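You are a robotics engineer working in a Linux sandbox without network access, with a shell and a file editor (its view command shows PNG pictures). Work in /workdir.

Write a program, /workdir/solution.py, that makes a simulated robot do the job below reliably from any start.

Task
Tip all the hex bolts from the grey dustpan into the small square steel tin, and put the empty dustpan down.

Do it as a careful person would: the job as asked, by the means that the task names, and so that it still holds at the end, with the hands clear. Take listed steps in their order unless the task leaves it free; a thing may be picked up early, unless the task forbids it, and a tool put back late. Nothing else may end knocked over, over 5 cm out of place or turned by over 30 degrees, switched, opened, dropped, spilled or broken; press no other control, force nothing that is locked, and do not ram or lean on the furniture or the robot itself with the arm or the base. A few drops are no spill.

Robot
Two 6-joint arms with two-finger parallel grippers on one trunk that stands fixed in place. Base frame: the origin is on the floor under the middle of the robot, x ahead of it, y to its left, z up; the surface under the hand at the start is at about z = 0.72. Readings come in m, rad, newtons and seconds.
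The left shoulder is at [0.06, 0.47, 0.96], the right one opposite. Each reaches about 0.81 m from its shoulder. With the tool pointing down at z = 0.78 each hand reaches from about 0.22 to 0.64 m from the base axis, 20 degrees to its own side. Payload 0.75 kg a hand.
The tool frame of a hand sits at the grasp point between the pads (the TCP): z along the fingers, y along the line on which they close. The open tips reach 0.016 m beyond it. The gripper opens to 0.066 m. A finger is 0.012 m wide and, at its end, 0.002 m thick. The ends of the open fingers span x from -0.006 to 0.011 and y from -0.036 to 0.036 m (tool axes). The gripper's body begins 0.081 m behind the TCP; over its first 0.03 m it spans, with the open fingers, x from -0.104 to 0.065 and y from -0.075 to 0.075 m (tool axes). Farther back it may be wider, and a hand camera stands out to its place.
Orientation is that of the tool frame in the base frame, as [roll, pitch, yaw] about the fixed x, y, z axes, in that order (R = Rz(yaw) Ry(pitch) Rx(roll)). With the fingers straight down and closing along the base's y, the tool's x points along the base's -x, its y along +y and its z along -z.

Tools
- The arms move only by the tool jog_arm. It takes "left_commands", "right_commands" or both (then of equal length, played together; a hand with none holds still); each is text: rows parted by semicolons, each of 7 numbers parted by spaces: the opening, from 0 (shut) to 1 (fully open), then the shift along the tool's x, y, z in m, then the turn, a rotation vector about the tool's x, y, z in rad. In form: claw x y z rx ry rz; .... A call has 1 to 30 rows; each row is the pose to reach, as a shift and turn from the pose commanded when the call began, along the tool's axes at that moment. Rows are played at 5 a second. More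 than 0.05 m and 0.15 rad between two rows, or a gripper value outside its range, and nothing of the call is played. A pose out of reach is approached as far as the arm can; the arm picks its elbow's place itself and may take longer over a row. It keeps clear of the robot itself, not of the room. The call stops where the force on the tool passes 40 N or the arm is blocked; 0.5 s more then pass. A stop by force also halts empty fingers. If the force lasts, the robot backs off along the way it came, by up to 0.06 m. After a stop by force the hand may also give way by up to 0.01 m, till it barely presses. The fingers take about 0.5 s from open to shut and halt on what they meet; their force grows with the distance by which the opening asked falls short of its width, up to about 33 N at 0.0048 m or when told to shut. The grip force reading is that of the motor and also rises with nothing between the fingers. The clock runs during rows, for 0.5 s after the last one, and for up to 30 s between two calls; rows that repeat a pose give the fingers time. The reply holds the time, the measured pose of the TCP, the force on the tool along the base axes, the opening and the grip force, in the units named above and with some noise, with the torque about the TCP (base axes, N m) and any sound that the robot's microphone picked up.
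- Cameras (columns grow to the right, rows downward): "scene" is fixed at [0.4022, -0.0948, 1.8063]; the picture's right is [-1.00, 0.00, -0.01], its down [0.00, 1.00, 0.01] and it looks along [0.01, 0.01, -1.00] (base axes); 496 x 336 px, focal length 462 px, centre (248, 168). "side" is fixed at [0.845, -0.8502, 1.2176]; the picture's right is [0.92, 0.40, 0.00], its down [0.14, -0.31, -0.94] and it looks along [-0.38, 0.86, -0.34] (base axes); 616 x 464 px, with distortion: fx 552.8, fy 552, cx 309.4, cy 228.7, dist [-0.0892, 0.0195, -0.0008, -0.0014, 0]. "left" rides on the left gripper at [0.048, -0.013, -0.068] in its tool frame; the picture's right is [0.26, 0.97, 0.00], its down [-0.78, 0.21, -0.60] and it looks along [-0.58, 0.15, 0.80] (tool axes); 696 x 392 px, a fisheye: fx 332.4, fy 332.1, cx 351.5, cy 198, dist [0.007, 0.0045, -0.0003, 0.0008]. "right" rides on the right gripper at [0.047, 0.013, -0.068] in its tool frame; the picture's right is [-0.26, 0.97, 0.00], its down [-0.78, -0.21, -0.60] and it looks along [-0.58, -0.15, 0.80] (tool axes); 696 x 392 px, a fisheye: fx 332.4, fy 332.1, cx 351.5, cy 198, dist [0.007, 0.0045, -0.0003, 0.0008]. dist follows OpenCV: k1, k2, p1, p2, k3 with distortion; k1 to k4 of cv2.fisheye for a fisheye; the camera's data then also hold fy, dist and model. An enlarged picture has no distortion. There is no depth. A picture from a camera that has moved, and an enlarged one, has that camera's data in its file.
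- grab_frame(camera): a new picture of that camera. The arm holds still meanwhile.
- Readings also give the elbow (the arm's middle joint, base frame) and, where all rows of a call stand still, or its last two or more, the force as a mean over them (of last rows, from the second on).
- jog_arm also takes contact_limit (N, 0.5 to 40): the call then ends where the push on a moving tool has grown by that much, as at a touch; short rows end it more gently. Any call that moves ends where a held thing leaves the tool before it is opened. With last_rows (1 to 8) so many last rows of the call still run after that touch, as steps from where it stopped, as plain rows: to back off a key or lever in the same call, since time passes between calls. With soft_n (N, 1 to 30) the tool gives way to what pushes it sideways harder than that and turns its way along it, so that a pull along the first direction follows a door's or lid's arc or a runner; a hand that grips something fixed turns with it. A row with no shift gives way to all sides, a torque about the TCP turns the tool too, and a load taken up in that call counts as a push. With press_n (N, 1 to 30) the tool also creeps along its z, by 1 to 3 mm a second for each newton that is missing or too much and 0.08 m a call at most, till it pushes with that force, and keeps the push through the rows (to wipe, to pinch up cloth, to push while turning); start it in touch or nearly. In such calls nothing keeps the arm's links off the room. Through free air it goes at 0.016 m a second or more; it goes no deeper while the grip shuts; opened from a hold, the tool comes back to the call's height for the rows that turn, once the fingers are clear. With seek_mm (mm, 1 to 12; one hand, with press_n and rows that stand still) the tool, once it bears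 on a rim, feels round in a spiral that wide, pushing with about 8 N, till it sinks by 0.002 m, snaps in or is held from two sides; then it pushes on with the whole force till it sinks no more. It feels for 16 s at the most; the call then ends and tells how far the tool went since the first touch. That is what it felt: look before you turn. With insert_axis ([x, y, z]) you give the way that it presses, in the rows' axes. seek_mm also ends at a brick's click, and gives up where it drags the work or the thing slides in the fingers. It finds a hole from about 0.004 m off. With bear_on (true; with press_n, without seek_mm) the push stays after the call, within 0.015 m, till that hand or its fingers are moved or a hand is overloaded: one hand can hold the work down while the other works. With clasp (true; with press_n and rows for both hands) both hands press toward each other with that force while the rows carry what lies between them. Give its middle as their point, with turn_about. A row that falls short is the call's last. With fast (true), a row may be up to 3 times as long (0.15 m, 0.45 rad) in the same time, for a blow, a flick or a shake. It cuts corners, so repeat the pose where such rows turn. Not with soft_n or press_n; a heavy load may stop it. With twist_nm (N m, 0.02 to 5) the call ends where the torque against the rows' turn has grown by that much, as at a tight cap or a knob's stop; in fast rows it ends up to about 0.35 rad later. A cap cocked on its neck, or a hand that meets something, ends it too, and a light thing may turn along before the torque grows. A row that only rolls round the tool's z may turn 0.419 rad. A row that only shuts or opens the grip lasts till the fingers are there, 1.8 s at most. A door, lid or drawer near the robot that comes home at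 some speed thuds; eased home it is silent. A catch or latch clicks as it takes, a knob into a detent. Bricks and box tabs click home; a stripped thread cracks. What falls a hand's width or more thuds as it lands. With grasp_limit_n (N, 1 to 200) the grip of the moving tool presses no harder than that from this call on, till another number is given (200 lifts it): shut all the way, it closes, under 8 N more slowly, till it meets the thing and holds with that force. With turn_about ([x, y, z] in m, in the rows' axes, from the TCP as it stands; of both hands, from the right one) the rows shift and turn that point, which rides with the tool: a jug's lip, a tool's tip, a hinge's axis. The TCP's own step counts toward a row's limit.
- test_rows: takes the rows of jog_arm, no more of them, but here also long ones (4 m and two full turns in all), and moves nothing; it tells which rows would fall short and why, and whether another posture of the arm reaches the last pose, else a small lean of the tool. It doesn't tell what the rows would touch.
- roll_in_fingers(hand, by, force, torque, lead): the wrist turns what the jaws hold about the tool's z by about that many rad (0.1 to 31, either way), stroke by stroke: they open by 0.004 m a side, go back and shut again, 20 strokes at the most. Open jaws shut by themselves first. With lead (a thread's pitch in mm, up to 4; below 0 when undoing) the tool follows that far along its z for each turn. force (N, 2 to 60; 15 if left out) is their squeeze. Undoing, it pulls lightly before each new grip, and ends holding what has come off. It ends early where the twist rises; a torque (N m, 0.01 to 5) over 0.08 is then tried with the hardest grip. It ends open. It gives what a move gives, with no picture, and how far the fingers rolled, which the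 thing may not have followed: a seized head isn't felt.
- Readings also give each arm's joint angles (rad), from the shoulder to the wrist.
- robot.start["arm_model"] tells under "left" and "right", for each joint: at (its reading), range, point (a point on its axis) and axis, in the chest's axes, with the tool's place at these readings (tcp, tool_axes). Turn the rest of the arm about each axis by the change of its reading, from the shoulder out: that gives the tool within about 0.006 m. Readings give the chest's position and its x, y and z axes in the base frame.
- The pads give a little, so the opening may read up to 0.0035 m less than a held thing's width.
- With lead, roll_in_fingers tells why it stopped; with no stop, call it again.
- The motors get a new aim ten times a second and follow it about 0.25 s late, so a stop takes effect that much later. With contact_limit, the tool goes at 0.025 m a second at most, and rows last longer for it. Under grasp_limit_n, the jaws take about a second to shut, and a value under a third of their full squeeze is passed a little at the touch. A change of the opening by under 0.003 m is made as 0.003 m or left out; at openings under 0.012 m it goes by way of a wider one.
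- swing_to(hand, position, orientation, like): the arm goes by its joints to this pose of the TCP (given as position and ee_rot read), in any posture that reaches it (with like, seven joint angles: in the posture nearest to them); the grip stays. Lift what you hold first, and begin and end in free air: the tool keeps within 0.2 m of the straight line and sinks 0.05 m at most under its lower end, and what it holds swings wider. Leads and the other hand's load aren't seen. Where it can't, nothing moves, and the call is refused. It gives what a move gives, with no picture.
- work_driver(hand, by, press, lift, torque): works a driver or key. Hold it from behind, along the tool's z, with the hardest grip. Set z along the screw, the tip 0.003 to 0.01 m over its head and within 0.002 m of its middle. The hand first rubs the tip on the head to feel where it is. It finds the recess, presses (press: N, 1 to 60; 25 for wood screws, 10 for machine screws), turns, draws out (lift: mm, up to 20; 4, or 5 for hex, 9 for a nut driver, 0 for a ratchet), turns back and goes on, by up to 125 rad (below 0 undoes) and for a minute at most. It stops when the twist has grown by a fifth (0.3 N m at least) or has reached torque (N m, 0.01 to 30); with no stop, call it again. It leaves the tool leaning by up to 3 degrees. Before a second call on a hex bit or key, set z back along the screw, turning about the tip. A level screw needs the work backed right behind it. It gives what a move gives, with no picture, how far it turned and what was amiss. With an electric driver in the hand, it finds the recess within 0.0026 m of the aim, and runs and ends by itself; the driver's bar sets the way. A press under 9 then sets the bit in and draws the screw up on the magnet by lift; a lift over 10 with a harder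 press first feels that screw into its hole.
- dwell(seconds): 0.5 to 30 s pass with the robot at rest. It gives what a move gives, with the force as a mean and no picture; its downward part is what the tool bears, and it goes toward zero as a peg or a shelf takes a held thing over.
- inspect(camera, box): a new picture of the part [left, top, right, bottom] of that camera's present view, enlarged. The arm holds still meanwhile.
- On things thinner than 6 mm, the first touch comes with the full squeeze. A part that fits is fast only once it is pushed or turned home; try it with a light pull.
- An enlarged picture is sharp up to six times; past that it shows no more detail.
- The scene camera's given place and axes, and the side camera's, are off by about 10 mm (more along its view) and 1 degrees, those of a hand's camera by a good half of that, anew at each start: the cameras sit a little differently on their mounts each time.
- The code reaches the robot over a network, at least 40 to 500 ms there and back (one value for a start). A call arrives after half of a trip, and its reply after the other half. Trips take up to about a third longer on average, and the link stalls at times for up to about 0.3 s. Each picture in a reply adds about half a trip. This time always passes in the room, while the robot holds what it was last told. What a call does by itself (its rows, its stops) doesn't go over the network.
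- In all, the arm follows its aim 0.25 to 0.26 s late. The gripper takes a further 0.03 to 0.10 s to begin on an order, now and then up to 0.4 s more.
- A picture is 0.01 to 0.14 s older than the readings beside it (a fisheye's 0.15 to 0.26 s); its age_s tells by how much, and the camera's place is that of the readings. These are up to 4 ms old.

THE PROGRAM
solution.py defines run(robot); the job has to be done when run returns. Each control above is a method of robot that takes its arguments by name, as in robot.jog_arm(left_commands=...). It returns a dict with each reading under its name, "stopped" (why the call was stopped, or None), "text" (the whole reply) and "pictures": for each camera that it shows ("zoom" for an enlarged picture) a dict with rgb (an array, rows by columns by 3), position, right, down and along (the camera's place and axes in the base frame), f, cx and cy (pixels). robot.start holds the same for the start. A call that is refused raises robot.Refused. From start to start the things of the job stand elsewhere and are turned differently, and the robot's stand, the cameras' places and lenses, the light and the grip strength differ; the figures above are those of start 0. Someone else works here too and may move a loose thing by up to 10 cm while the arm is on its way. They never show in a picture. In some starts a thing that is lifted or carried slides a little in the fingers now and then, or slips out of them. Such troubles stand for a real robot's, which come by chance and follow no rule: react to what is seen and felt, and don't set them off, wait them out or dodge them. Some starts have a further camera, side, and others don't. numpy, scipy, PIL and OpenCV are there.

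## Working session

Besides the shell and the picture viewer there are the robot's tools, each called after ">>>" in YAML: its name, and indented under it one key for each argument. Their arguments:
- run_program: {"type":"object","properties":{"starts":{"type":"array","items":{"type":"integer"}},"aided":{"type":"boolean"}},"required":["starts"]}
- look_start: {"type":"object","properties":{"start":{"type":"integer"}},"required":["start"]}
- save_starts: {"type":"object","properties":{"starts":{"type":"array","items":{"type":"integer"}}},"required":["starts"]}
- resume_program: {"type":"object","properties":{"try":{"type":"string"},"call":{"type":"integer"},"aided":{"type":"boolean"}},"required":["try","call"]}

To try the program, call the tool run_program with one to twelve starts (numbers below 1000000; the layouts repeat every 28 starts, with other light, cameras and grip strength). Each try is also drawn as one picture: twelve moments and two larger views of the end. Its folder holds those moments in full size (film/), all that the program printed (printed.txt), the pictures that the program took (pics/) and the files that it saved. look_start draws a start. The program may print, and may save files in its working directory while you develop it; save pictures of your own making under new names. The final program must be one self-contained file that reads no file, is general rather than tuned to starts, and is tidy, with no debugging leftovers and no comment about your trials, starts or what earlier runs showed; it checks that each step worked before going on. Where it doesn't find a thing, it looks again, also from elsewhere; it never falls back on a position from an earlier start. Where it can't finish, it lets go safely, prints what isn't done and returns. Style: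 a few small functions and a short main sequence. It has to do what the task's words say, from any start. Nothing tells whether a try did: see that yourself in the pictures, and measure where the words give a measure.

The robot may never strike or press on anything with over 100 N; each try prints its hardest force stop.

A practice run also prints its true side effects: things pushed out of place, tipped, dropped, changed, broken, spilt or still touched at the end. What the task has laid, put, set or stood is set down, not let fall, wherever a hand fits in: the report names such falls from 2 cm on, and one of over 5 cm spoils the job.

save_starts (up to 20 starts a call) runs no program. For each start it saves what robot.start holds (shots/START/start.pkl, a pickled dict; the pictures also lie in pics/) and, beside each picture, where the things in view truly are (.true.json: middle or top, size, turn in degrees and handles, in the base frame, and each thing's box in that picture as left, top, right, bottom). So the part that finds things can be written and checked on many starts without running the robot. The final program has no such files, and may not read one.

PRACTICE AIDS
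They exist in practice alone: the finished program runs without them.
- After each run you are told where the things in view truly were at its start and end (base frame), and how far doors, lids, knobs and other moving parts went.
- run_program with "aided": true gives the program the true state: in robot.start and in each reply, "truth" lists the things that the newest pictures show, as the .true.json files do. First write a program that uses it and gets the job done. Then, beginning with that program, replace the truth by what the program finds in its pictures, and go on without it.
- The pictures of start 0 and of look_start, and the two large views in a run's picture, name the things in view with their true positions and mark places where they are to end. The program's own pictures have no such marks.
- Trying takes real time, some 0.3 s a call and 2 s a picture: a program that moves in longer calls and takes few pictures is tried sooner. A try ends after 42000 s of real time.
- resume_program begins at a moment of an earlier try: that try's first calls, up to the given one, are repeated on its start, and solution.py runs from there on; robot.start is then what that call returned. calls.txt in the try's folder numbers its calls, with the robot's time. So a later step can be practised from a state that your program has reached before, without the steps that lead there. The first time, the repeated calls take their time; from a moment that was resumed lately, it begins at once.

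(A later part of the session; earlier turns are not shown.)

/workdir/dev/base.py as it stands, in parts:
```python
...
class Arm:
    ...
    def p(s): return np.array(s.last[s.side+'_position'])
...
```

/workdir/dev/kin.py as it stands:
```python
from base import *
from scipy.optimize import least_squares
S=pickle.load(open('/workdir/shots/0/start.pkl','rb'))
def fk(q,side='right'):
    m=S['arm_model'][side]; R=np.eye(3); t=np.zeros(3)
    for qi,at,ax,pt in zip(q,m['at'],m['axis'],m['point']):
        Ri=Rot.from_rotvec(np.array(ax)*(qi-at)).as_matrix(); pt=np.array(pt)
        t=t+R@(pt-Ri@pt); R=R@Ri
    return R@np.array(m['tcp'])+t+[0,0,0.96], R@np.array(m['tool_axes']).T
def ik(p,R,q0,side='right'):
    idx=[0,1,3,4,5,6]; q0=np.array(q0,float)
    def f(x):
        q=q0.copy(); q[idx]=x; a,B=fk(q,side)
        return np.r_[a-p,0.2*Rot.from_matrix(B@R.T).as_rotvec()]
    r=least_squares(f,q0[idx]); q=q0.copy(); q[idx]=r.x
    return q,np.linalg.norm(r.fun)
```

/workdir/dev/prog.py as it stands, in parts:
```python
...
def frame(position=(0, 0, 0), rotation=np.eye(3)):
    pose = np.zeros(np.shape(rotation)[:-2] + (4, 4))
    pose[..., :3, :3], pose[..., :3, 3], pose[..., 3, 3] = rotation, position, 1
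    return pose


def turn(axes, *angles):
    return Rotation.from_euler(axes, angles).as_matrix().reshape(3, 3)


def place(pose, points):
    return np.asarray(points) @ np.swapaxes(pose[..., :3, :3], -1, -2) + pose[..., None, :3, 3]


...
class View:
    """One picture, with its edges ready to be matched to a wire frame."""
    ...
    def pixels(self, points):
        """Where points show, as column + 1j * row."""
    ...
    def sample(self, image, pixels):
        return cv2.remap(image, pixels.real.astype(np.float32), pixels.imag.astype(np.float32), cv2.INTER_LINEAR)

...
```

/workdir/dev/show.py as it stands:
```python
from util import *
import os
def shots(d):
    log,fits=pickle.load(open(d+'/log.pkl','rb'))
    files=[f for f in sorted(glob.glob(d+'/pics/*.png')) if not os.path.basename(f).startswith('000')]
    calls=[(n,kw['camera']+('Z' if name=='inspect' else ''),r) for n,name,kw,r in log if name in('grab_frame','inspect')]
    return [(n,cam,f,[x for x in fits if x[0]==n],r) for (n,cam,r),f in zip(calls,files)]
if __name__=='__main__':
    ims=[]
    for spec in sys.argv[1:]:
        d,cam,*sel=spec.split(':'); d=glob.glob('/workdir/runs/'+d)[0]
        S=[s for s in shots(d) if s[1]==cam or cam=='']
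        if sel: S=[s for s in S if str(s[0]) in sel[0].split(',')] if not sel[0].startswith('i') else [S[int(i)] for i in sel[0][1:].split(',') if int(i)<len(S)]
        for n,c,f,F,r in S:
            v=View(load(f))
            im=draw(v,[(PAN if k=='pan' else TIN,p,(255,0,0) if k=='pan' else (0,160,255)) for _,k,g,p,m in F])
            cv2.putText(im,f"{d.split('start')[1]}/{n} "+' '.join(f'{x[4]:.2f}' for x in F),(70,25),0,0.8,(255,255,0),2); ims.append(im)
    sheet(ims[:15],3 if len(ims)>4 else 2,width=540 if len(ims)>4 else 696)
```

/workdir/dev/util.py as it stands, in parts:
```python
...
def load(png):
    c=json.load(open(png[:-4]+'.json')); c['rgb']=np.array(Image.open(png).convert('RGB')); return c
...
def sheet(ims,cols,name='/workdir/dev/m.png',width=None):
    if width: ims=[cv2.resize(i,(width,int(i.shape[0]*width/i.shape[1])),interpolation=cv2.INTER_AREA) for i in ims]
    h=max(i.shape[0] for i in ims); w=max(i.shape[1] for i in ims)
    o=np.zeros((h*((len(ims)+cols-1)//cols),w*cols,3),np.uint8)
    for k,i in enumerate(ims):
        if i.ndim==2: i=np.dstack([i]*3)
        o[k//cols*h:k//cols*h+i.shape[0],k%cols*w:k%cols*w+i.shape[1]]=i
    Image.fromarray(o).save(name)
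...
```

View /workdir/dev/m.png

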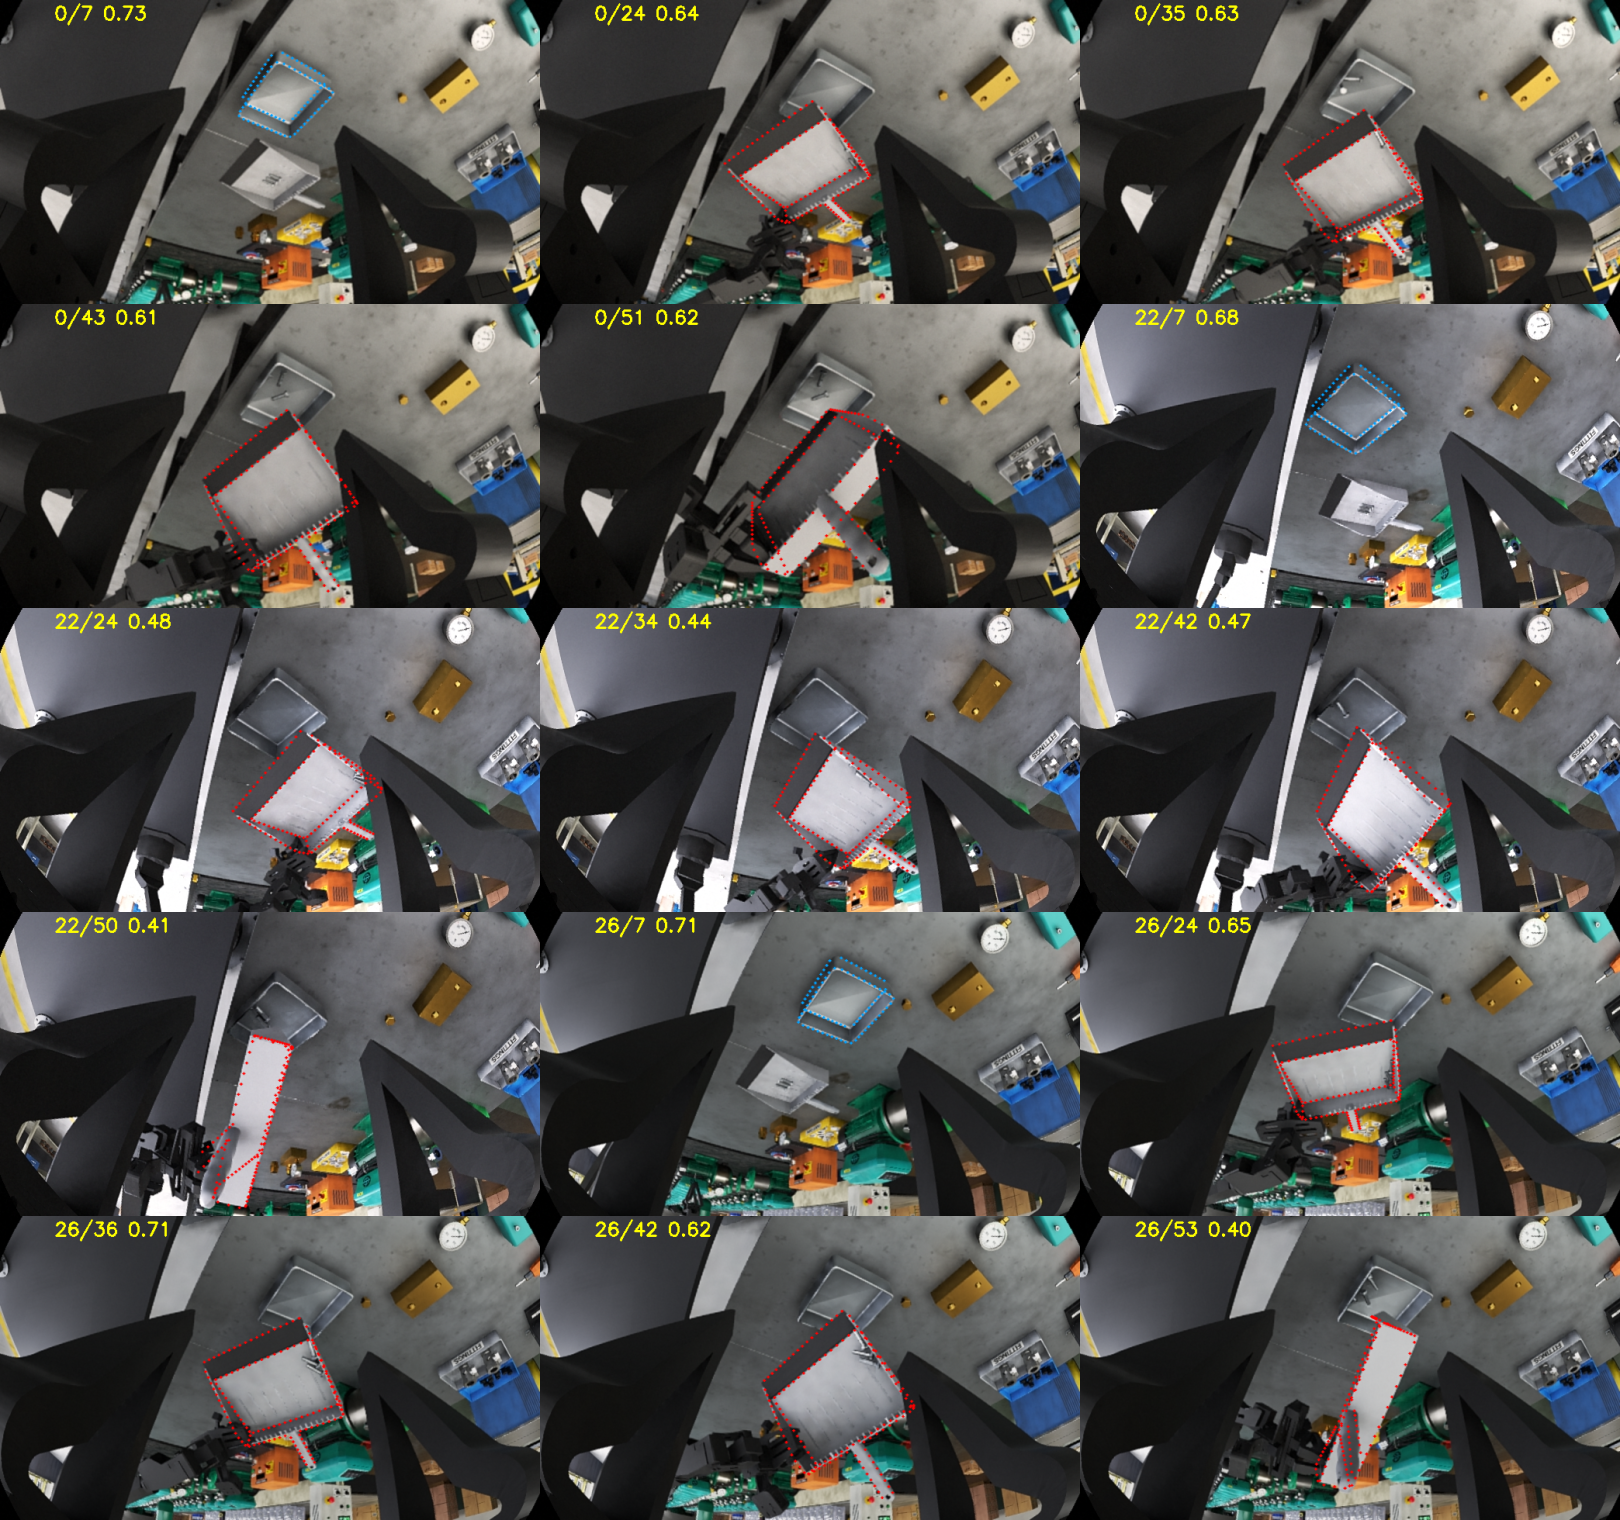

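>>> run_program:
  starts: [1,2,3,5,7,8,9,10,11,12,13,14]
  aided: true

```text
start 1: the program ran to its end; ended at 122 s after 65 calls; force stops 0; side effects: none; picture: runs/011_start1/film.png
truly, at the start (base frame, m): dustpan middle [0.548, -0.3, 0.752], turned 180.0 degrees; drip tray middle [0.513, -0.037, 0.745], turned 109.0 degrees; hex bolt middle [0.51, -0.33, 0.73], turned 180.0 degrees; hex bolt middle [0.51, -0.31, 0.73], turned 180.0 degrees; hex bolt middle [0.51, -0.29, 0.73], turned 180.0 degrees; brass priming plug middle [0.58, 0.14, 0.73], turned 180.0 degrees
truly, at the end (base frame, m): dustpan middle [0.543, -0.287, 0.752], turned -178.0 degrees; drip tray middle [0.513, -0.037, 0.745], turned 109.0 degrees; hex bolt middle [0.45, -0.02, 0.729], turned 100.0 degrees; hex bolt middle [0.493, 0.025, 0.733], turned 173.0 degrees; hex bolt middle [0.48, 0.007, 0.73], turned 128.0 degrees; pressure gauge middle [0.65, -0.562, 0.801], turned -90.0 degrees; pressure gauge middle [0.59, 0.389, 0.732], turned 180.0 degrees

start 2: the program ran to its end; ended at 111 s after 68 calls; force stops 0; side effects: none; picture: runs/011_start2/film.png
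truly, at the start (base frame, m): dustpan middle [0.598, -0.25, 0.752], turned -180.0 degrees; drip tray middle [0.559, 0.023, 0.745], turned 97.0 degrees; hex bolt middle [0.56, -0.28, 0.73], turned 180.0 degrees; hex bolt middle [0.56, -0.26, 0.73], turned -180.0 degrees; hex bolt middle [0.56, -0.24, 0.73], turned -180.0 degrees; brass priming plug middle [0.63, 0.19, 0.73], turned -180.0 degrees
truly, at the end (base frame, m): dustpan middle [0.598, -0.25, 0.752], turned -180.0 degrees; drip tray middle [0.559, 0.023, 0.745], turned 97.0 degrees; hex bolt middle [0.57, 0.092, 0.731], turned 6.0 degrees; hex bolt middle [0.552, 0.066, 0.73], turned -37.0 degrees; hex bolt middle [0.499, 0.055, 0.731], turned 106.0 degrees

start 3: the program ran to its end; ended at 184 s after 110 calls; force stops 0; side effects: none; picture: runs/011_start3/film.png
truly, at the start (base frame, m): dustpan middle [0.598, -0.25, 0.752], turned 180.0 degrees; drip tray middle [0.46, 0.11, 0.745], turned 15.0 degrees; hex bolt middle [0.56, -0.28, 0.73], turned 180.0 degrees; hex bolt middle [0.56, -0.26, 0.73], turned 180.0 degrees; hex bolt middle [0.56, -0.24, 0.73], turned 180.0 degrees
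truly, at the end (base frame, m): dustpan middle [0.543, -0.293, 0.752], turned 176.0 degrees; drip tray middle [0.46, 0.109, 0.745], turned 14.0 degrees; hex bolt middle [0.41, 0.087, 0.731], turned 61.0 degrees; hex bolt middle [0.44, 0.11, 0.728], turned -50.0 degrees; hex bolt middle [0.382, 0.133, 0.73], turned 115.0 degrees

start 5: the program ran to its end; ended at 113 s after 65 calls; force stops 0; side effects: none; picture: runs/011_start5/film.png
truly, at the start (base frame, m): dustpan middle [0.598, -0.3, 0.752], turned 180.0 degrees; drip tray middle [0.389, -0.017, 0.745], turned -17.0 degrees; hex bolt middle [0.56, -0.33, 0.73], turned 180.0 degrees; hex bolt middle [0.56, -0.31, 0.73], turned 180.0 degrees; hex bolt middle [0.56, -0.29, 0.73], turned 180.0 degrees; brass priming plug middle [0.63, 0.14, 0.73], turned 180.0 degrees
truly, at the end (base frame, m): dustpan middle [0.599, -0.306, 0.752], turned 179.0 degrees; drip tray middle [0.389, -0.017, 0.745], turned -17.0 degrees; hex bolt middle [0.423, 0.026, 0.728], turned -4.0 degrees; hex bolt middle [0.356, 0.024, 0.729], turned -139.0 degrees; hex bolt middle [0.367, -0.06, 0.729], turned -41.0 degrees

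start 7: the program ran to its end; ended at 119 s after 65 calls; force stops 0; side effects: none; picture: runs/011_start7/film.png
truly, at the start (base frame, m): dustpan middle [0.548, -0.2, 0.752], turned 180.0 degrees; drip tray middle [0.374, 0.078, 0.745], turned 35.0 degrees; hex bolt middle [0.51, -0.23, 0.73], turned 180.0 degrees; hex bolt middle [0.51, -0.21, 0.73], turned 180.0 degrees; hex bolt middle [0.51, -0.19, 0.73], turned 180.0 degrees; brass priming plug middle [0.58, 0.24, 0.73], turned 180.0 degrees
truly, at the end (base frame, m): dustpan middle [0.55, -0.204, 0.752], turned 180.0 degrees; drip tray middle [0.374, 0.078, 0.745], turned 35.0 degrees; hex bolt middle [0.344, 0.066, 0.731], turned 39.0 degrees; hex bolt middle [0.312, 0.072, 0.73], turned -103.0 degrees; hex bolt middle [0.297, 0.08, 0.729], turned -94.0 degrees; pressure gauge middle [0.65, -0.462, 0.801], turned -90.0 degrees; pressure gauge middle [0.59, 0.489, 0.732], turned 180.0 degrees; brass priming plug middle [0.65, -0.54, 0.77], turned -90.0 degrees

start 8: the program ran to its end; ended at 106 s after 63 calls; force stops 0; side effects: none; picture: runs/011_start8/film.png
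truly, at the start (base frame, m): dustpan middle [0.548, -0.3, 0.752], turned -180.0 degrees; drip tray middle [0.462, -0.03, 0.745], turned 31.0 degrees; hex bolt middle [0.51, -0.33, 0.73], turned 180.0 degrees; hex bolt middle [0.51, -0.31, 0.73], turned -180.0 degrees; hex bolt middle [0.51, -0.29, 0.73], turned -180.0 degrees; brass priming plug middle [0.58, 0.14, 0.73], turned -180.0 degrees
truly, at the end (base frame, m): dustpan middle [0.548, -0.299, 0.752], turned -179.0 degrees; drip tray middle [0.462, -0.03, 0.745], turned 31.0 degrees; hex bolt middle [0.407, -0.042, 0.731], turned 65.0 degrees; hex bolt middle [0.446, -0.01, 0.73], turned -45.0 degrees; hex bolt middle [0.401, -0.025, 0.731], turned -111.0 degrees; pressure gauge middle [0.65, -0.562, 0.801], turned -90.0 degrees; pressure gauge middle [0.59, 0.389, 0.732], turned -180.0 degrees; far cover screw middle [0.65, 0.5, 0.779], slid to 0.0 (shut 0.0, open 0.007)
truly, parts that move: far cover screw slides from 0 (shut) to 7 (open) mm: 0 at the start, 0 to 0 on the way, 0 at the end

start 9: the program ran to its end; ended at 110 s after 66 calls; force stops 0; side effects: none; picture: runs/011_start9/film.png
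truly, at the start (base frame, m): dustpan middle [0.498, -0.25, 0.752], turned 180.0 degrees; drip tray middle [0.326, 0.065, 0.745], turned 140.0 degrees; hex bolt middle [0.46, -0.28, 0.73], turned 180.0 degrees; hex bolt middle [0.46, -0.26, 0.73], turned 180.0 degrees; hex bolt middle [0.46, -0.24, 0.73], turned 180.0 degrees; brass priming plug middle [0.53, 0.19, 0.73], turned 180.0 degrees
truly, at the end (base frame, m): dustpan middle [0.499, -0.241, 0.752], turned -179.0 degrees; drip tray middle [0.326, 0.065, 0.745], turned 141.0 degrees; hex bolt middle [0.259, 0.07, 0.73], turned 56.0 degrees; hex bolt middle [0.285, 0.068, 0.728], turned 105.0 degrees; hex bolt middle [0.246, 0.078, 0.729], turned 57.0 degrees; pressure gauge middle [0.6, -0.512, 0.801], turned -90.0 degrees; pressure gauge middle [0.54, 0.439, 0.732], turned 180.0 degrees; far cover screw middle [0.6, 0.55, 0.779], slid to 0.0 (shut 0.0, open 0.007); brass priming plug middle [0.6, -0.59, 0.77], turned -90.0 degrees; brass manifold block middle [0.6, -0.55, 0.74], turned -90.0 degrees
truly, parts that move: far cover screw slides from 0 (shut) to 7 (open) mm: 0 at the start, 0 to 0 on the way, 0 at the end

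start 10: the program ran to its end; ended at 108 s after 65 calls; force stops 0; side effects: none; picture: runs/011_start10/film.png
truly, at the start (base frame, m): dustpan middle [0.498, -0.25, 0.752], turned 180.0 degrees; drip tray middle [0.366, 0.07, 0.745], turned -20.0 degrees; hex bolt middle [0.46, -0.28, 0.73], turned 180.0 degrees; hex bolt middle [0.46, -0.26, 0.73], turned 180.0 degrees; hex bolt middle [0.46, -0.24, 0.73], turned 180.0 degrees; pressure gauge middle [0.6, -0.512, 0.801], turned -90.0 degrees
truly, at the end (base frame, m): dustpan middle [0.489, -0.245, 0.752], turned -179.0 degrees; drip tray middle [0.366, 0.07, 0.745], turned -20.0 degrees; hex bolt middle [0.293, 0.049, 0.728], turned -141.0 degrees; hex bolt middle [0.327, 0.081, 0.728], turned 168.0 degrees; hex bolt middle [0.339, 0.119, 0.728], turned -24.0 degrees; pressure gauge middle [0.6, -0.512, 0.801], turned -90.0 degrees; pressure gauge middle [0.54, 0.439, 0.732], turned 180.0 degrees; brass priming plug middle [0.6, -0.59, 0.77], turned -90.0 degrees; brass manifold block middle [0.6, -0.55, 0.74], turned -90.0 degrees

start 11: the program ran to its end; ended at 205 s after 112 calls; force stops 0; side effects: drip tray was pushed out of place; picture: runs/011_start11/film.png
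truly, at the start (base frame, m): dustpan middle [0.548, -0.3, 0.752], turned 180.0 degrees; drip tray middle [0.476, -0.069, 0.745], turned 102.0 degrees; hex bolt middle [0.51, -0.33, 0.73], turned 180.0 degrees; hex bolt middle [0.51, -0.31, 0.73], turned 180.0 degrees; hex bolt middle [0.51, -0.29, 0.73], turned 180.0 degrees; brass priming plug middle [0.58, 0.14, 0.73], turned 180.0 degrees
truly, at the end (base frame, m): dustpan middle [0.525, -0.342, 0.752], turned -178.0 degrees; drip tray middle [0.5, -0.022, 0.745], turned 97.0 degrees; hex bolt middle [0.453, -0.004, 0.729], turned -143.0 degrees; hex bolt middle [0.459, 0.017, 0.731], turned -129.0 degrees; hex bolt middle [0.437, 0.026, 0.73], turned 95.0 degrees; pressure gauge middle [0.65, -0.562, 0.801], turned -90.0 degrees; far cover screw middle [0.65, 0.5, 0.779], slid to 0.0 (shut 0.0, open 0.007); pressure gauge middle [0.59, 0.389, 0.732], turned 180.0 degrees
truly, parts that move: far cover screw slides from 0 (shut) to 7 (open) mm: 0 at the start, 0 to 0 on the way, 0 at the end

start 12: the program ran to its end; ended at 109 s after 64 calls; force stops 0; side effects: none; picture: runs/011_start12/film.png
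truly, at the start (base frame, m): dustpan middle [0.598, -0.3, 0.752], turned 180.0 degrees; drip tray middle [0.395, 0.037, 0.745], turned 32.0 degrees; hex bolt middle [0.56, -0.33, 0.73], turned 180.0 degrees; hex bolt middle [0.56, -0.31, 0.73], turned 180.0 degrees; hex bolt middle [0.56, -0.29, 0.73], turned 180.0 degrees
truly, at the end (base frame, m): dustpan middle [0.597, -0.304, 0.752], turned -180.0 degrees; drip tray middle [0.395, 0.037, 0.745], turned 32.0 degrees; hex bolt middle [0.365, 0.037, 0.729], turned -12.0 degrees; hex bolt middle [0.397, -0.03, 0.73], turned -132.0 degrees; hex bolt middle [0.366, 0.051, 0.728], turned 161.0 degrees

start 13: the program ran to its end; ended at 113 s after 63 calls; force stops 0; side effects: none; picture: runs/011_start13/film.png
truly, at the start (base frame, m): dustpan middle [0.498, -0.25, 0.752], turned 180.0 degrees; drip tray middle [0.419, 0.024, 0.745], turned -70.0 degrees; hex bolt middle [0.46, -0.28, 0.73], turned 180.0 degrees; hex bolt middle [0.46, -0.26, 0.73], turned 180.0 degrees; hex bolt middle [0.46, -0.24, 0.73], turned 180.0 degrees; brass priming plug middle [0.53, 0.19, 0.73], turned 180.0 degrees
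truly, at the end (base frame, m): dustpan middle [0.492, -0.254, 0.752], turned -177.0 degrees; drip tray middle [0.419, 0.024, 0.745], turned -70.0 degrees; hex bolt middle [0.356, 0.055, 0.728], turned 152.0 degrees; hex bolt middle [0.379, 0.06, 0.73], turned 134.0 degrees; hex bolt middle [0.346, 0.07, 0.745], turned 45.0 degrees; pressure gauge middle [0.6, -0.512, 0.801], turned -90.0 degrees; pressure gauge middle [0.54, 0.439, 0.732], turned 180.0 degrees; far cover screw middle [0.6, 0.55, 0.779], slid to 0.0 (shut 0.0, open 0.007); brass priming plug middle [0.6, -0.59, 0.77], turned -90.0 degrees; brass manifold block middle [0.6, -0.55, 0.74], turned -90.0 degrees
truly, parts that move: far cover screw slides from 0 (shut) to 7 (open) mm: 0 at the start, 0 to 0 on the way, 0 at the end

start 14: the program ran to its end; ended at 103 s after 64 calls; force stops 0; side effects: none; picture: runs/011_start14/film.png
truly, at the start (base frame, m): dustpan middle [0.548, -0.3, 0.752], turned -180.0 degrees; drip tray middle [0.406, -0.064, 0.745], turned 29.0 degrees; hex bolt middle [0.51, -0.33, 0.73], turned 180.0 degrees; hex bolt middle [0.51, -0.31, 0.73], turned -180.0 degrees; hex bolt middle [0.51, -0.29, 0.73], turned -180.0 degrees; brass priming plug middle [0.58, 0.14, 0.73], turned -180.0 degrees
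truly, at the end (base frame, m): dustpan middle [0.55, -0.294, 0.752], turned 180.0 degrees; drip tray middle [0.406, -0.064, 0.745], turned 29.0 degrees; hex bolt middle [0.37, -0.058, 0.729], turned 148.0 degrees; hex bolt middle [0.368, -0.082, 0.737], turned 51.0 degrees; hex bolt middle [0.417, -0.009, 0.731], turned 42.0 degrees; pressure gauge middle [0.65, -0.562, 0.801], turned -90.0 degrees; pressure gauge middle [0.59, 0.389, 0.732], turned -180.0 degrees
```

```bash
cd /workdir/dev; cat > log.sh <<'EOF'
#!/bin/bash
# log.sh RUN FROM TO
awk -v a=$2 -v b=$3 '{ if ($1 ~ /^[0-9]+$/) n=$1; if (n>=a && n<=b) print }' /workdir/runs/$1/out.txt | grep -v "grab_frame\|inspect" | sed 's/  */ /g; s/\[ /[/g; s/stopped in row//; s/the commanded pose is now the measured one//; s/ F\[[^]]*\]//' | cut -c1-${4:-150}
EOF
chmod +x log.sh; for s in 3 11; do echo == $s; grep -n "STOP\|TIN\|^[a-z]" ../runs/011_start$s/out.txt | cut -c1-60; done; ./log.sh 011_start11 10 50
```

```text
== 3
1:  1   3.8 park     l [ 331  461 1075] w66.0 F[ 4 -1 -1] | 
24: 18  30.7 gather   r [ 582 -375  842] w0.0 F[5 2 1] | pan
25:stopped in row 9 (right hand): the held thing left the to
52: 39  65.5 gather   r [ 547 -398  855] w0.0 F[-5 -3  0] | 
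53:stopped in row 10 (right hand): the held thing left the t
== 11
1:  1   4.6 park     l [ 330  462 1072] w65.9 F[ 4 -1 -6] | 
24: 18  31.3 gather   r [ 516 -426  878] w0.0 F[-3 -1  0] | 
25:stopped in row 14 (right hand): the held thing left the t
53: 40  73.7 pour     r [ 378 -316  895] w3.8 F[-11 -11  -3]
55:the tin has moved
89: 69 132.9 pour     r [ 359 -252  893] w3.8 F[-10 -12  -3]
 10 19.3 take r [502 -410 835] w56.0 | pan[548 -300 752] y180.0 t0 f0.72 b[34 -261 10][34 -241 10][34 -221 10]
 11 20.1 take r [507 -414 831] w56.0 | pan[548 -300 752] y180.0 t0 f0.72 b[34 -261 10][34 -241 10][34 -221 10]
 fit pan 0.18 at[541 -303 722] ypr[180 2 -1] d[-1 -9 5][0 -1 0]
 13 22.9 take r [548 -421 746] w56.0 | pan[548 -300 752] y180.0 t0 f0.72 b[34 -261 10][34 -241 10][34 -221 10]
 14 24.7 take r [550 -422 745] w2.6 | pan[548 -298 752] y-180.0 t0 f0.72 b[34 -260 10][34 -240 10][34 -220 10]
 16 26.4 gather r [535 -432 762] w2.9 | pan[533 -307 760] y180.0 t4 f0.72 b[20 -270 21][20 -251 19][20 -231 18]
 17 27.6 gather r [536 -432 779] w3.5 | pan[538 -307 771] y178.0 t7 f0.72 b[24 -270 32][25 -250 30][26 -231 28]
 18 31.3 gather r [516 -426 878] w0.0 | pan[521 -341 752] y-179.0 t0 f0.72 b[36 -180 10][27 -170 10][-2 -161 10] STOP  14 (right hand): the held thing
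 14 (right hand): the held thing left the tool; 
 19 32.9 grip r [516 -426 878] w55.7 | pan[521 -341 752] y-179.0 t0 f0.72 b[36 -180 10][27 -170 10][-2 -161 10]
 20 34.2 reach r [514 -427 964] w55.7 | pan[521 -341 752] y-179.0 t0 f0.72 b[36 -180 10][27 -170 10][-2 -161 10]
 21 38.0 park l [328 463 1083] w65.9 | pan[521 -341 752] y-179.0 t0 f0.72 b[36 -180 10][27 -170 10][-2 -161 10]
 22 40.4 park r [333 -460 1076] w55.7 | pan[521 -341 752] y-179.0 t0 f0.72 b[36 -180 10][27 -170 10][-2 -161 10]
 fit pan 0.70 at[534 -337 732] ypr[-179 1 0] d[1 0 8][0 -1 0]
 fit tin 0.87 at[486 -57 713] ypr[-78 2 1] d[0 3 -7][2 0 0]
 course [120. 150.]
 26 47.3 __init__ l [299 165 1124] w65.9 | pan[521 -341 752] y-179.0 t0 f0.72 b[36 -180 10][27 -170 10][-2 -161 10]
 fit tin 0.71 at[472 -87 740] ypr[-80 -3 2] d[-13 -30 20][-2 -3 -2]
 28 50.0 take r [337 -392 945] w55.7 | pan[521 -341 752] y-179.0 t0 f0.72 b[36 -180 10][27 -170 10][-2 -161 10]
 fit pan 0.69 at[519 -333 720] ypr[-179 1 -2] d[-15 4 0][2 -1 0]
 30 53.1 take r [479 -461 829] w55.7 | pan[521 -341 752] y-179.0 t0 f0.72 b[36 -180 10][27 -170 10][-2 -161 10]
 fit pan 0.18 at[520 -344 720] ypr[-179 1 -1] d[4 -5 5][-1 0 0]
 32 55.9 take r [531 -465 747] w55.7 | pan[521 -341 752] y-179.0 t0 f0.72 b[36 -180 10][27 -170 10][-2 -161 10]
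 33 57.7 take r [532 -466 748] w2.6 | pan[522 -341 752] y-179.0 t0 f0.72 b[36 -180 10][27 -170 10][-2 -160 10]
 35 59.4 gather r [519 -474 765] w3.2 | pan[509 -348 761] y-179.0 t4 f0.72 b[24 -189 13][15 -179 11][-15 -170 11]
 36 60.6 gather r [520 -476 782] w3.8 | pan[511 -350 774] y180.0 t6 f0.725 b[29 -192 23][20 -182 21][-10 -172 20]
 37 64.0 gather r [498 -471 886] w3.2 | pan[493 -369 819] y178.0 t36 f0.718 b[10 -237 26][1 -230 20][-29 -220 16]
 38 64.9 gather r [503 -469 898] w3.5 | pan[500 -369 828] y178.0 t38 f0.724 b[19 -239 33][10 -232 27][-19 -223 21]
 39 67.7 gather r [504 -502 870] w3.8 | pan[496 -381 843] y179.0 t14 f0.78 b[13 -226 80][3 -217 77][-26 -207 76]
 40 73.7 pour r [378 -316 895] w3.8 | pan[481 -250 870] y120.0 t17 f0.78 TIN[0.498 -0.026 0.745] b[60 -175 105][56 -159 100][49 -128 93]
the tin has moved
 42 79.8 put_down r [498 -506 866] w3.8 | pan[488 -381 852] y-180.0 t12 f0.778 b[-17 -260 99][-33 -255 95][-64 -245 89]
 43 82.0 put_down r [521 -478 789] w2.9 | pan[508 -353 783] y-179.0 t9 f0.72 b[0 -230 36][-16 -225 33][-47 -216 29]
 44 84.2 put_down r [535 -466 751] w2.6 | pan[523 -342 752] y-178.0 t0 f0.72 b[9 -219 10][-8 -214 10][-39 -205 11]
 45 87.0 put_down r [536 -467 751] w45.8 | pan[523 -342 752] y-178.0 t0 f0.72 b[10 -219 10][-7 -214 10][-39 -205 11]
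 46 89.0 put_down r [491 -466 828] w45.8 | pan[523 -342 752] y-178.0 t0 f0.72 b[10 -219 10][-7 -214 10][-39 -205 11]
 47 91.2 grip r [490 -467 828] w56.0 | pan[523 -342 752] y-178.0 t0 f0.72 b[10 -219 10][-7 -214 10][-39 -205 11]
 48 92.6 reach r [487 -468 923] w56.0 | pan[523 -342 752] y-178.0 t0 f0.72 b[10 -219 10][-7 -214 10][-39 -205 11]
 49 96.4 park l [328 463 1082] w65.9 | pan[523 -342 752] y-178.0 t0 f0.72 b[10 -219 10][-7 -214 10][-39 -205 11]
 50 98.7 park r [330 -462 1073] w56.0 | pan[523 -342 752] y-178.0 t0 f0.72 b[10 -219 10][-7 -214 10][-39 -205 11]
```

View /workdir/runs/011_start11/film.png

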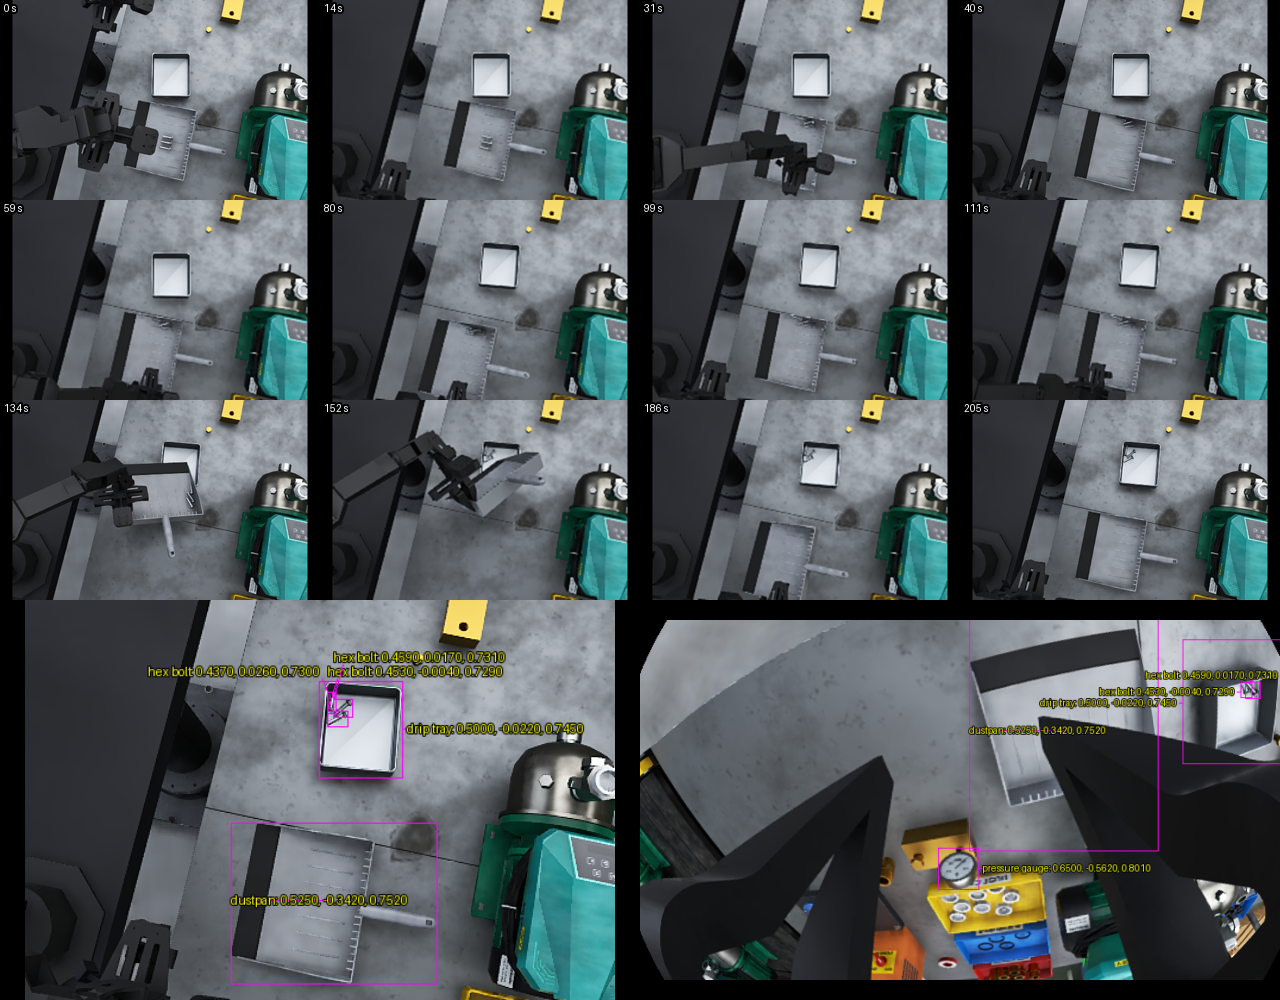

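```bash
cd /workdir/dev; ./log.sh 011_start3 13 18 120; ./log.sh 011_start3 34 39 120;  ./log.sh 011_start3 55 66 120; cat > lag.py <<'EOF'
from util import *
import kin
rows=[]
for d in sorted(glob.glob('/workdir/runs/01[01]_start*'))[:10]:
    log,_=pickle.load(open(d+'/log.pkl','rb')); s=d.split('start')[1]
    S=pickle.load(open(f'/workdir/shots/{s}/start.pkl','rb')); kin.S=S
    aim=frame(S['right_position'],turn('xyz',*S['right_ee_rot'])); q0=np.array(S['right_joint angles']); R=[]
    for n,name,kw,r in log:
        if 'right_commands' not in kw: continue
        l=np.array(kw['right_commands'].split(';')[-1].split(),float)
        aim=aim@frame(l[1:4],Rotation.from_rotvec(l[4:]).as_matrix())
        pose=frame(r['right_position'],turn('xyz',*r['right_ee_rot'])); q=np.array(r['right_joint angles'])
        if r['stopped']: aim=pose; q0=q; continue
        qa,e=kin.ik(aim[:3,3],aim[:3,:3],q); qm,e=kin.ik(pose[:3,3],pose[:3,:3],q)
        R.append(np.r_[q-q0,qa-qm,r['right_width']<0.01]); q0=q
    R=np.array(R); o=f'{s:>3}'
    for j in (0,1,3,4,5,6):
        H=R[R[:,14]>0]; p=H[H[:,j]>0.02,7+j]*1000; m=H[H[:,j]<-0.02,7+j]*1000
        o+=f' | q{j} +{p.mean():4.0f}±{p.std():2.0f} {m.mean():4.0f}±{m.std():2.0f}'
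    print(o)
EOF
OMP_NUM_THREADS=1 python3 lag.py 2>/dev/null
```

```text
 13 23.3 take r [610 -368 746] w55.9 | pan[598 -250 752] y180.0 t0 f0.72 b[100 -390 10][100 -370 10][100 -350 10]
 14 25.1 take r [610 -368 746] w2.5 | pan[598 -254 752] y180.0 t0 f0.72 b[100 -393 10][100 -372 10][100 -352 10]
 16 26.8 gather r [596 -378 759] w2.9 | pan[581 -264 759] y-179.0 t3 f0.719 b[84 -404 19][83 -383 18][83 -364 17]
 17 28.0 gather r [601 -377 781] w3.4 | pan[590 -262 773] y179.0 t6 f0.723 b[93 -402 33][93 -381 31][93 -362 29]
 18 30.7 gather r [582 -375 842] w0.0 | pan[576 -271 752] y179.0 t0 f0.72 b[78 -415 10][77 -389 10][79 -375 10] STOP  9 
 9 (right hand): the held thing left the tool; 
 34 57.9 take r [576 -391 746] w55.6 | pan[576 -271 752] y179.0 t0 f0.72 b[78 -415 10][77 -389 10][79 -375 10]
 35 59.7 take r [577 -390 746] w2.5 | pan[577 -278 752] y179.0 t0 f0.72 b[79 -418 10][78 -392 10][80 -379 10]
 37 61.4 gather r [563 -398 761] w2.9 | pan[562 -285 760] y180.0 t4 f0.718 b[64 -427 20][62 -400 19][65 -388 18]
 38 62.6 gather r [567 -399 781] w3.4 | pan[570 -285 774] y178.0 t6 f0.725 b[71 -426 35][71 -400 32][74 -387 31]
 39 65.5 gather r [547 -398 855] w0.0 | pan[551 -300 752] y180.0 t0 f0.72 b[55 -444 8][47 -415 10][53 -395 10] STOP  10 
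 10 (right hand): the held thing left the tool; 
 56 93.8 gather r [537 -424 768] w3.0 | pan[538 -310 761] y180.0 t4 f0.719 b[40 -455 20][33 -426 20][39 -406 18]
 57 95.0 gather r [540 -425 783] w3.0 | pan[541 -312 775] y179.0 t6 f0.722 b[45 -456 31][38 -427 30][45 -407 29]
 58 97.9 gather r [518 -422 866] w2.5 | pan[513 -322 806] y179.0 t28 f0.717 b[25 -366 26][24 -355 22][2 -342 16]
 59 98.9 gather r [522 -422 879] w3.2 | pan[520 -324 812] y179.0 t31 f0.72 b[34 -372 27][33 -361 23][11 -349 15]
 60 101.7 gather r [526 -453 852] w3.6 | pan[527 -337 832] y179.0 t9 f0.779 b[41 -365 76][40 -353 76][18 -338 74]
 61 107.5 pour r [430 -170 893] w3.6 | pan[523 -102 865] y128.0 t13 f0.794 b[111 -143 102][119 -135 101][116 -110 96]
 fit pan 0.61 at[502 -106 839] ypr[126 4 12] d[24 -17 -16][-7 5 -8]
 64 110.2 pour r [424 -187 845] w3.6 | pan[510 -109 834] y134.0 t5 f0.784 b[93 -142 82][100 -133 82][95 -108 80]
 65 111.1 pour r [425 -189 860] w3.6 | pan[511 -110 852] y134.0 t4 f0.806 b[94 -143 102][102 -134 103][97 -108 101]
 fit pan 0.65 at[495 -113 820] ypr[131 2 4] d[3 -4 -2][-1 0 -2]
  0 | q0 +   2± 1   -4± 1 | q1 +   3± 3  -40± 6 | q3 +   2± 6   -6± 5 | q4 +  -5± 7  -13± 6 | q5 +   2± 4   -8± 5 | q6 +  20± 7    9± 4
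 22 | q0 +   2± 2   -3± 1 | q1 +   3± 4  -37± 6 | q3 +   3± 4   -9± 4 | q4 + -12±15  -11±22 | q5 +   1± 4   -5± 4 | q6 +  27±20   13±13
 26 | q0 +   1± 2   -3± 1 | q1 +  -0± 5  -38±10 | q3 +   8± 7   -9± 4 | q4 +  -2± 4   -9± 5 | q5 +   3± 4   -7± 6 | q6 +  19± 9   14± 6
  4 | q0 +   3± 2   -4± 2 | q1 +   3± 3  -32±12 | q3 +   8± 2   -8± 4 | q4 + -14±29  -11±15 | q5 +   3± 3   -8± 2 | q6 +  22±18   18±21
  1 | q0 +   4± 2   -3± 2 | q1 +   3± 3  -38± 5 | q3 +   8± 6  -10± 3 | q4 + -11± 9  -17± 8 | q5 +   4± 4   -5± 4 | q6 +  20±11   13± 7
 10 | q0 +   2± 1   -4± 1 | q1 +   6± 3  -34± 5 | q3 +   6± 3   -9± 3 | q4 +  -8±17  -11±10 | q5 +   3± 3   -7± 3 | q6 +  23± 9   13±14
 11 | q0 +   2± 2   -3± 2 | q1 +   9± 3  -27±15 | q3 +  -0± 7  -15± 4 | q4 + -10±18  -10±18 | q5 +   5± 4   -1± 5 | q6 +  20±22   11±17
 12 | q0 +   2± 1   -4± 1 | q1 +   1± 3  -33±18 | q3 +   2± 6   -7± 3 | q4 +  -8±11  -10± 7 | q5 +   3± 4  -10± 3 | q6 +  18± 9   10± 4
 13 | q0 +   2± 2   -3± 1 | q1 +   1± 3  -32±13 | q3 +   6± 5   -5± 3 | q4 +  -9± 9  -13±10 | q5 +   3± 4   -9± 4 | q6 +  24±12   15± 6
 14 | q0 +   3± 2   -5± 1 | q1 +   3± 3  -39± 5 | q3 +   8± 4   -8± 4 | q4 +  -3±10  -12±10 | q5 +   2± 4  -10± 3 | q6 +  23±11   10± 7
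```

```bash
cd /workdir/dev; cat > t_rect.py <<'EOF'
from show import *
def rect(view,pose,xr,yr,z,res=0.001):
    x,y=np.meshgrid(np.arange(*xr,res),np.arange(*yr,res))
    return view.sample(view.camera['rgb'],view.pixels(place(pose,np.dstack([x,y,0*x+z]))))
if __name__=='__main__':
    ims=[]
    for d in sorted(glob.glob('/workdir/runs/011_start*'))[:8]:
        S=shots(d); k=[i for i,s in enumerate(S) if s[1]=='sceneZ']
        for i in (k[0],k[-2]):
            F=S[i-1][3]; pan=[f[3] for f in F if f[1]=='pan'][-1]; tin=[f[3] for f in F if f[1]=='tin'][-1]
            a=rect(View(load(S[i][2])),pan,(-0.06,0.18),(-0.13,0.13),0.004); b=rect(View(load(S[i+1][2])),tin,(-0.085,0.085),(-0.13,0.13),0.004)
            ims.append(np.hstack([a,b]))
        print(load(S[i][2])['rgb'].shape,load(S[i+1][2])['rgb'].shape)
    sheet(ims,4)
EOF
python3 t_rect.py
```

```text
(336, 496, 3) (336, 496, 3)
(336, 496, 3) (336, 496, 3)
(336, 496, 3) (336, 496, 3)
(336, 496, 3) (336, 496, 3)
(336, 496, 3) (336, 496, 3)
(336, 496, 3) (336, 496, 3)
(336, 496, 3) (336, 496, 3)
(336, 496, 3) (336, 496, 3)
```

View /workdir/dev/m.png

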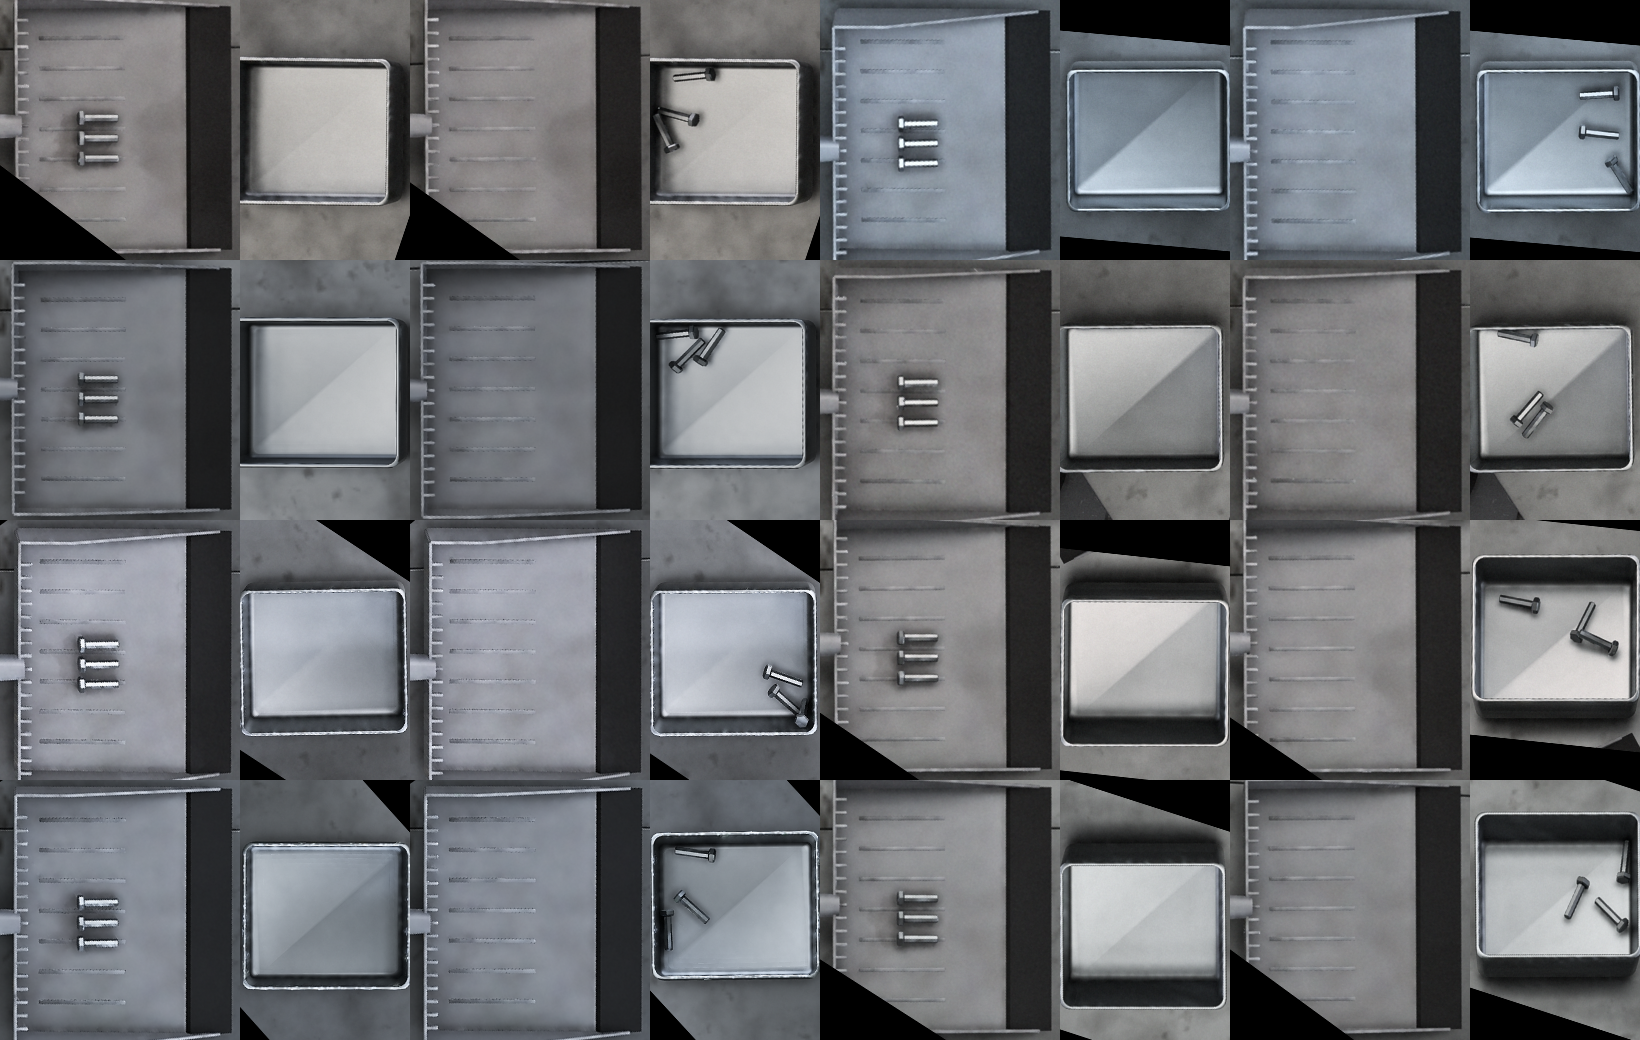

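```bash
cd /workdir/dev; cat > t_bolt.py <<'EOF'
from show import *
def response(view,pose,xr,yr,res=0.001):
    x,y=np.meshgrid(np.arange(*xr,res),np.arange(*yr,res))
    px=view.pixels(place(pose,np.dstack([x,y,0*x+0.005])))
    flat=cv2.remap(view.grey,px.real.astype(np.float32),px.imag.astype(np.float32),cv2.INTER_LINEAR,borderValue=np.nan)
    flat=cv2.GaussianBlur(flat,(7,7),1.2)
    return flat,np.nan_to_num(np.sqrt(np.abs(cv2.cornerMinEigenVal(flat,11))))
if __name__=='__main__':
    ims=[]
    for d in sorted(glob.glob('/workdir/runs/01[01]_start*')):
        S=shots(d); k=[i for i,s in enumerate(S) if s[1]=='sceneZ']; o=d[-11:]
        for i in (k[0],k[-2]):
            F=S[i-1][3]; pan=[f[3] for f in F if f[1]=='pan'][-1]; tin=[f[3] for f in F if f[1]=='tin'][-1]
            a,ra=response(View(load(S[i][2])),pan,(-0.022,0.165),(-0.11,0.11)); b,rb=response(View(load(S[i+1][2])),tin,(-0.062,0.062),(-0.054,0.054))
            o+=f' | pan {ra.max():.3f} {(ra>0.03).sum():4d} tin {rb.max():.3f} {(rb>0.03).sum():4d}'
            ims.append(np.clip(np.hstack([ra,np.vstack([rb,np.zeros((ra.shape[0]-rb.shape[0],rb.shape[1]))])])*4000,0,255).astype(np.uint8))
        print(o)
    sheet(ims[:20],4)
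EOF
python3 t_bolt.py
```

```text
/010_start0 | pan 0.209 2332 tin 0.008    0 | pan 0.035   56 tin 0.247 1560
010_start22 | pan 0.191 2650 tin 0.015    0 | pan 0.061  366 tin 0.210 1400
010_start26 | pan 0.216 2116 tin 0.014    0 | pan 0.027    0 tin 0.273 1475
/010_start4 | pan 0.236 2173 tin 0.023    0 | pan 0.032   29 tin 0.234 1705
/011_start1 | pan 0.234 2595 tin 0.017    0 | pan 0.034   33 tin 0.282 1314
011_start10 | pan 0.207 2229 tin 0.017    0 | pan 0.061  474 tin 0.231 1223
011_start11 | pan 0.156 2038 tin 0.016    0 | pan 0.035   48 tin 0.209 1453
011_start12 | pan 0.206 2102 tin 0.014    0 | pan 0.035  149 tin 0.240 1702
011_start13 | pan 0.261 2310 tin 0.011    0 | pan 0.058  234 tin 0.259 1208
011_start14 | pan 0.173 2295 tin 0.021    0 | pan 0.032   12 tin 0.269 2143
/011_start2 | pan 0.255 2413 tin 0.010    0 | pan 0.032   30 tin 0.161  823
/011_start3 | pan 0.149 2341 tin 0.064  406 | pan 0.028    0 tin 0.249 1459
/011_start5 | pan 0.230 2245 tin 0.025    0 | pan 0.024    0 tin 0.308 1899
/011_start7 | pan 0.219 1926 tin 0.028    0 | pan 0.028    0 tin 0.187 1352
/011_start8 | pan 0.171 1964 tin 0.008    0 | pan 0.033   36 tin 0.222 1482
/011_start9 | pan 0.213 1935 tin 0.012    0 | pan 0.023    0 tin 0.275  827
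```

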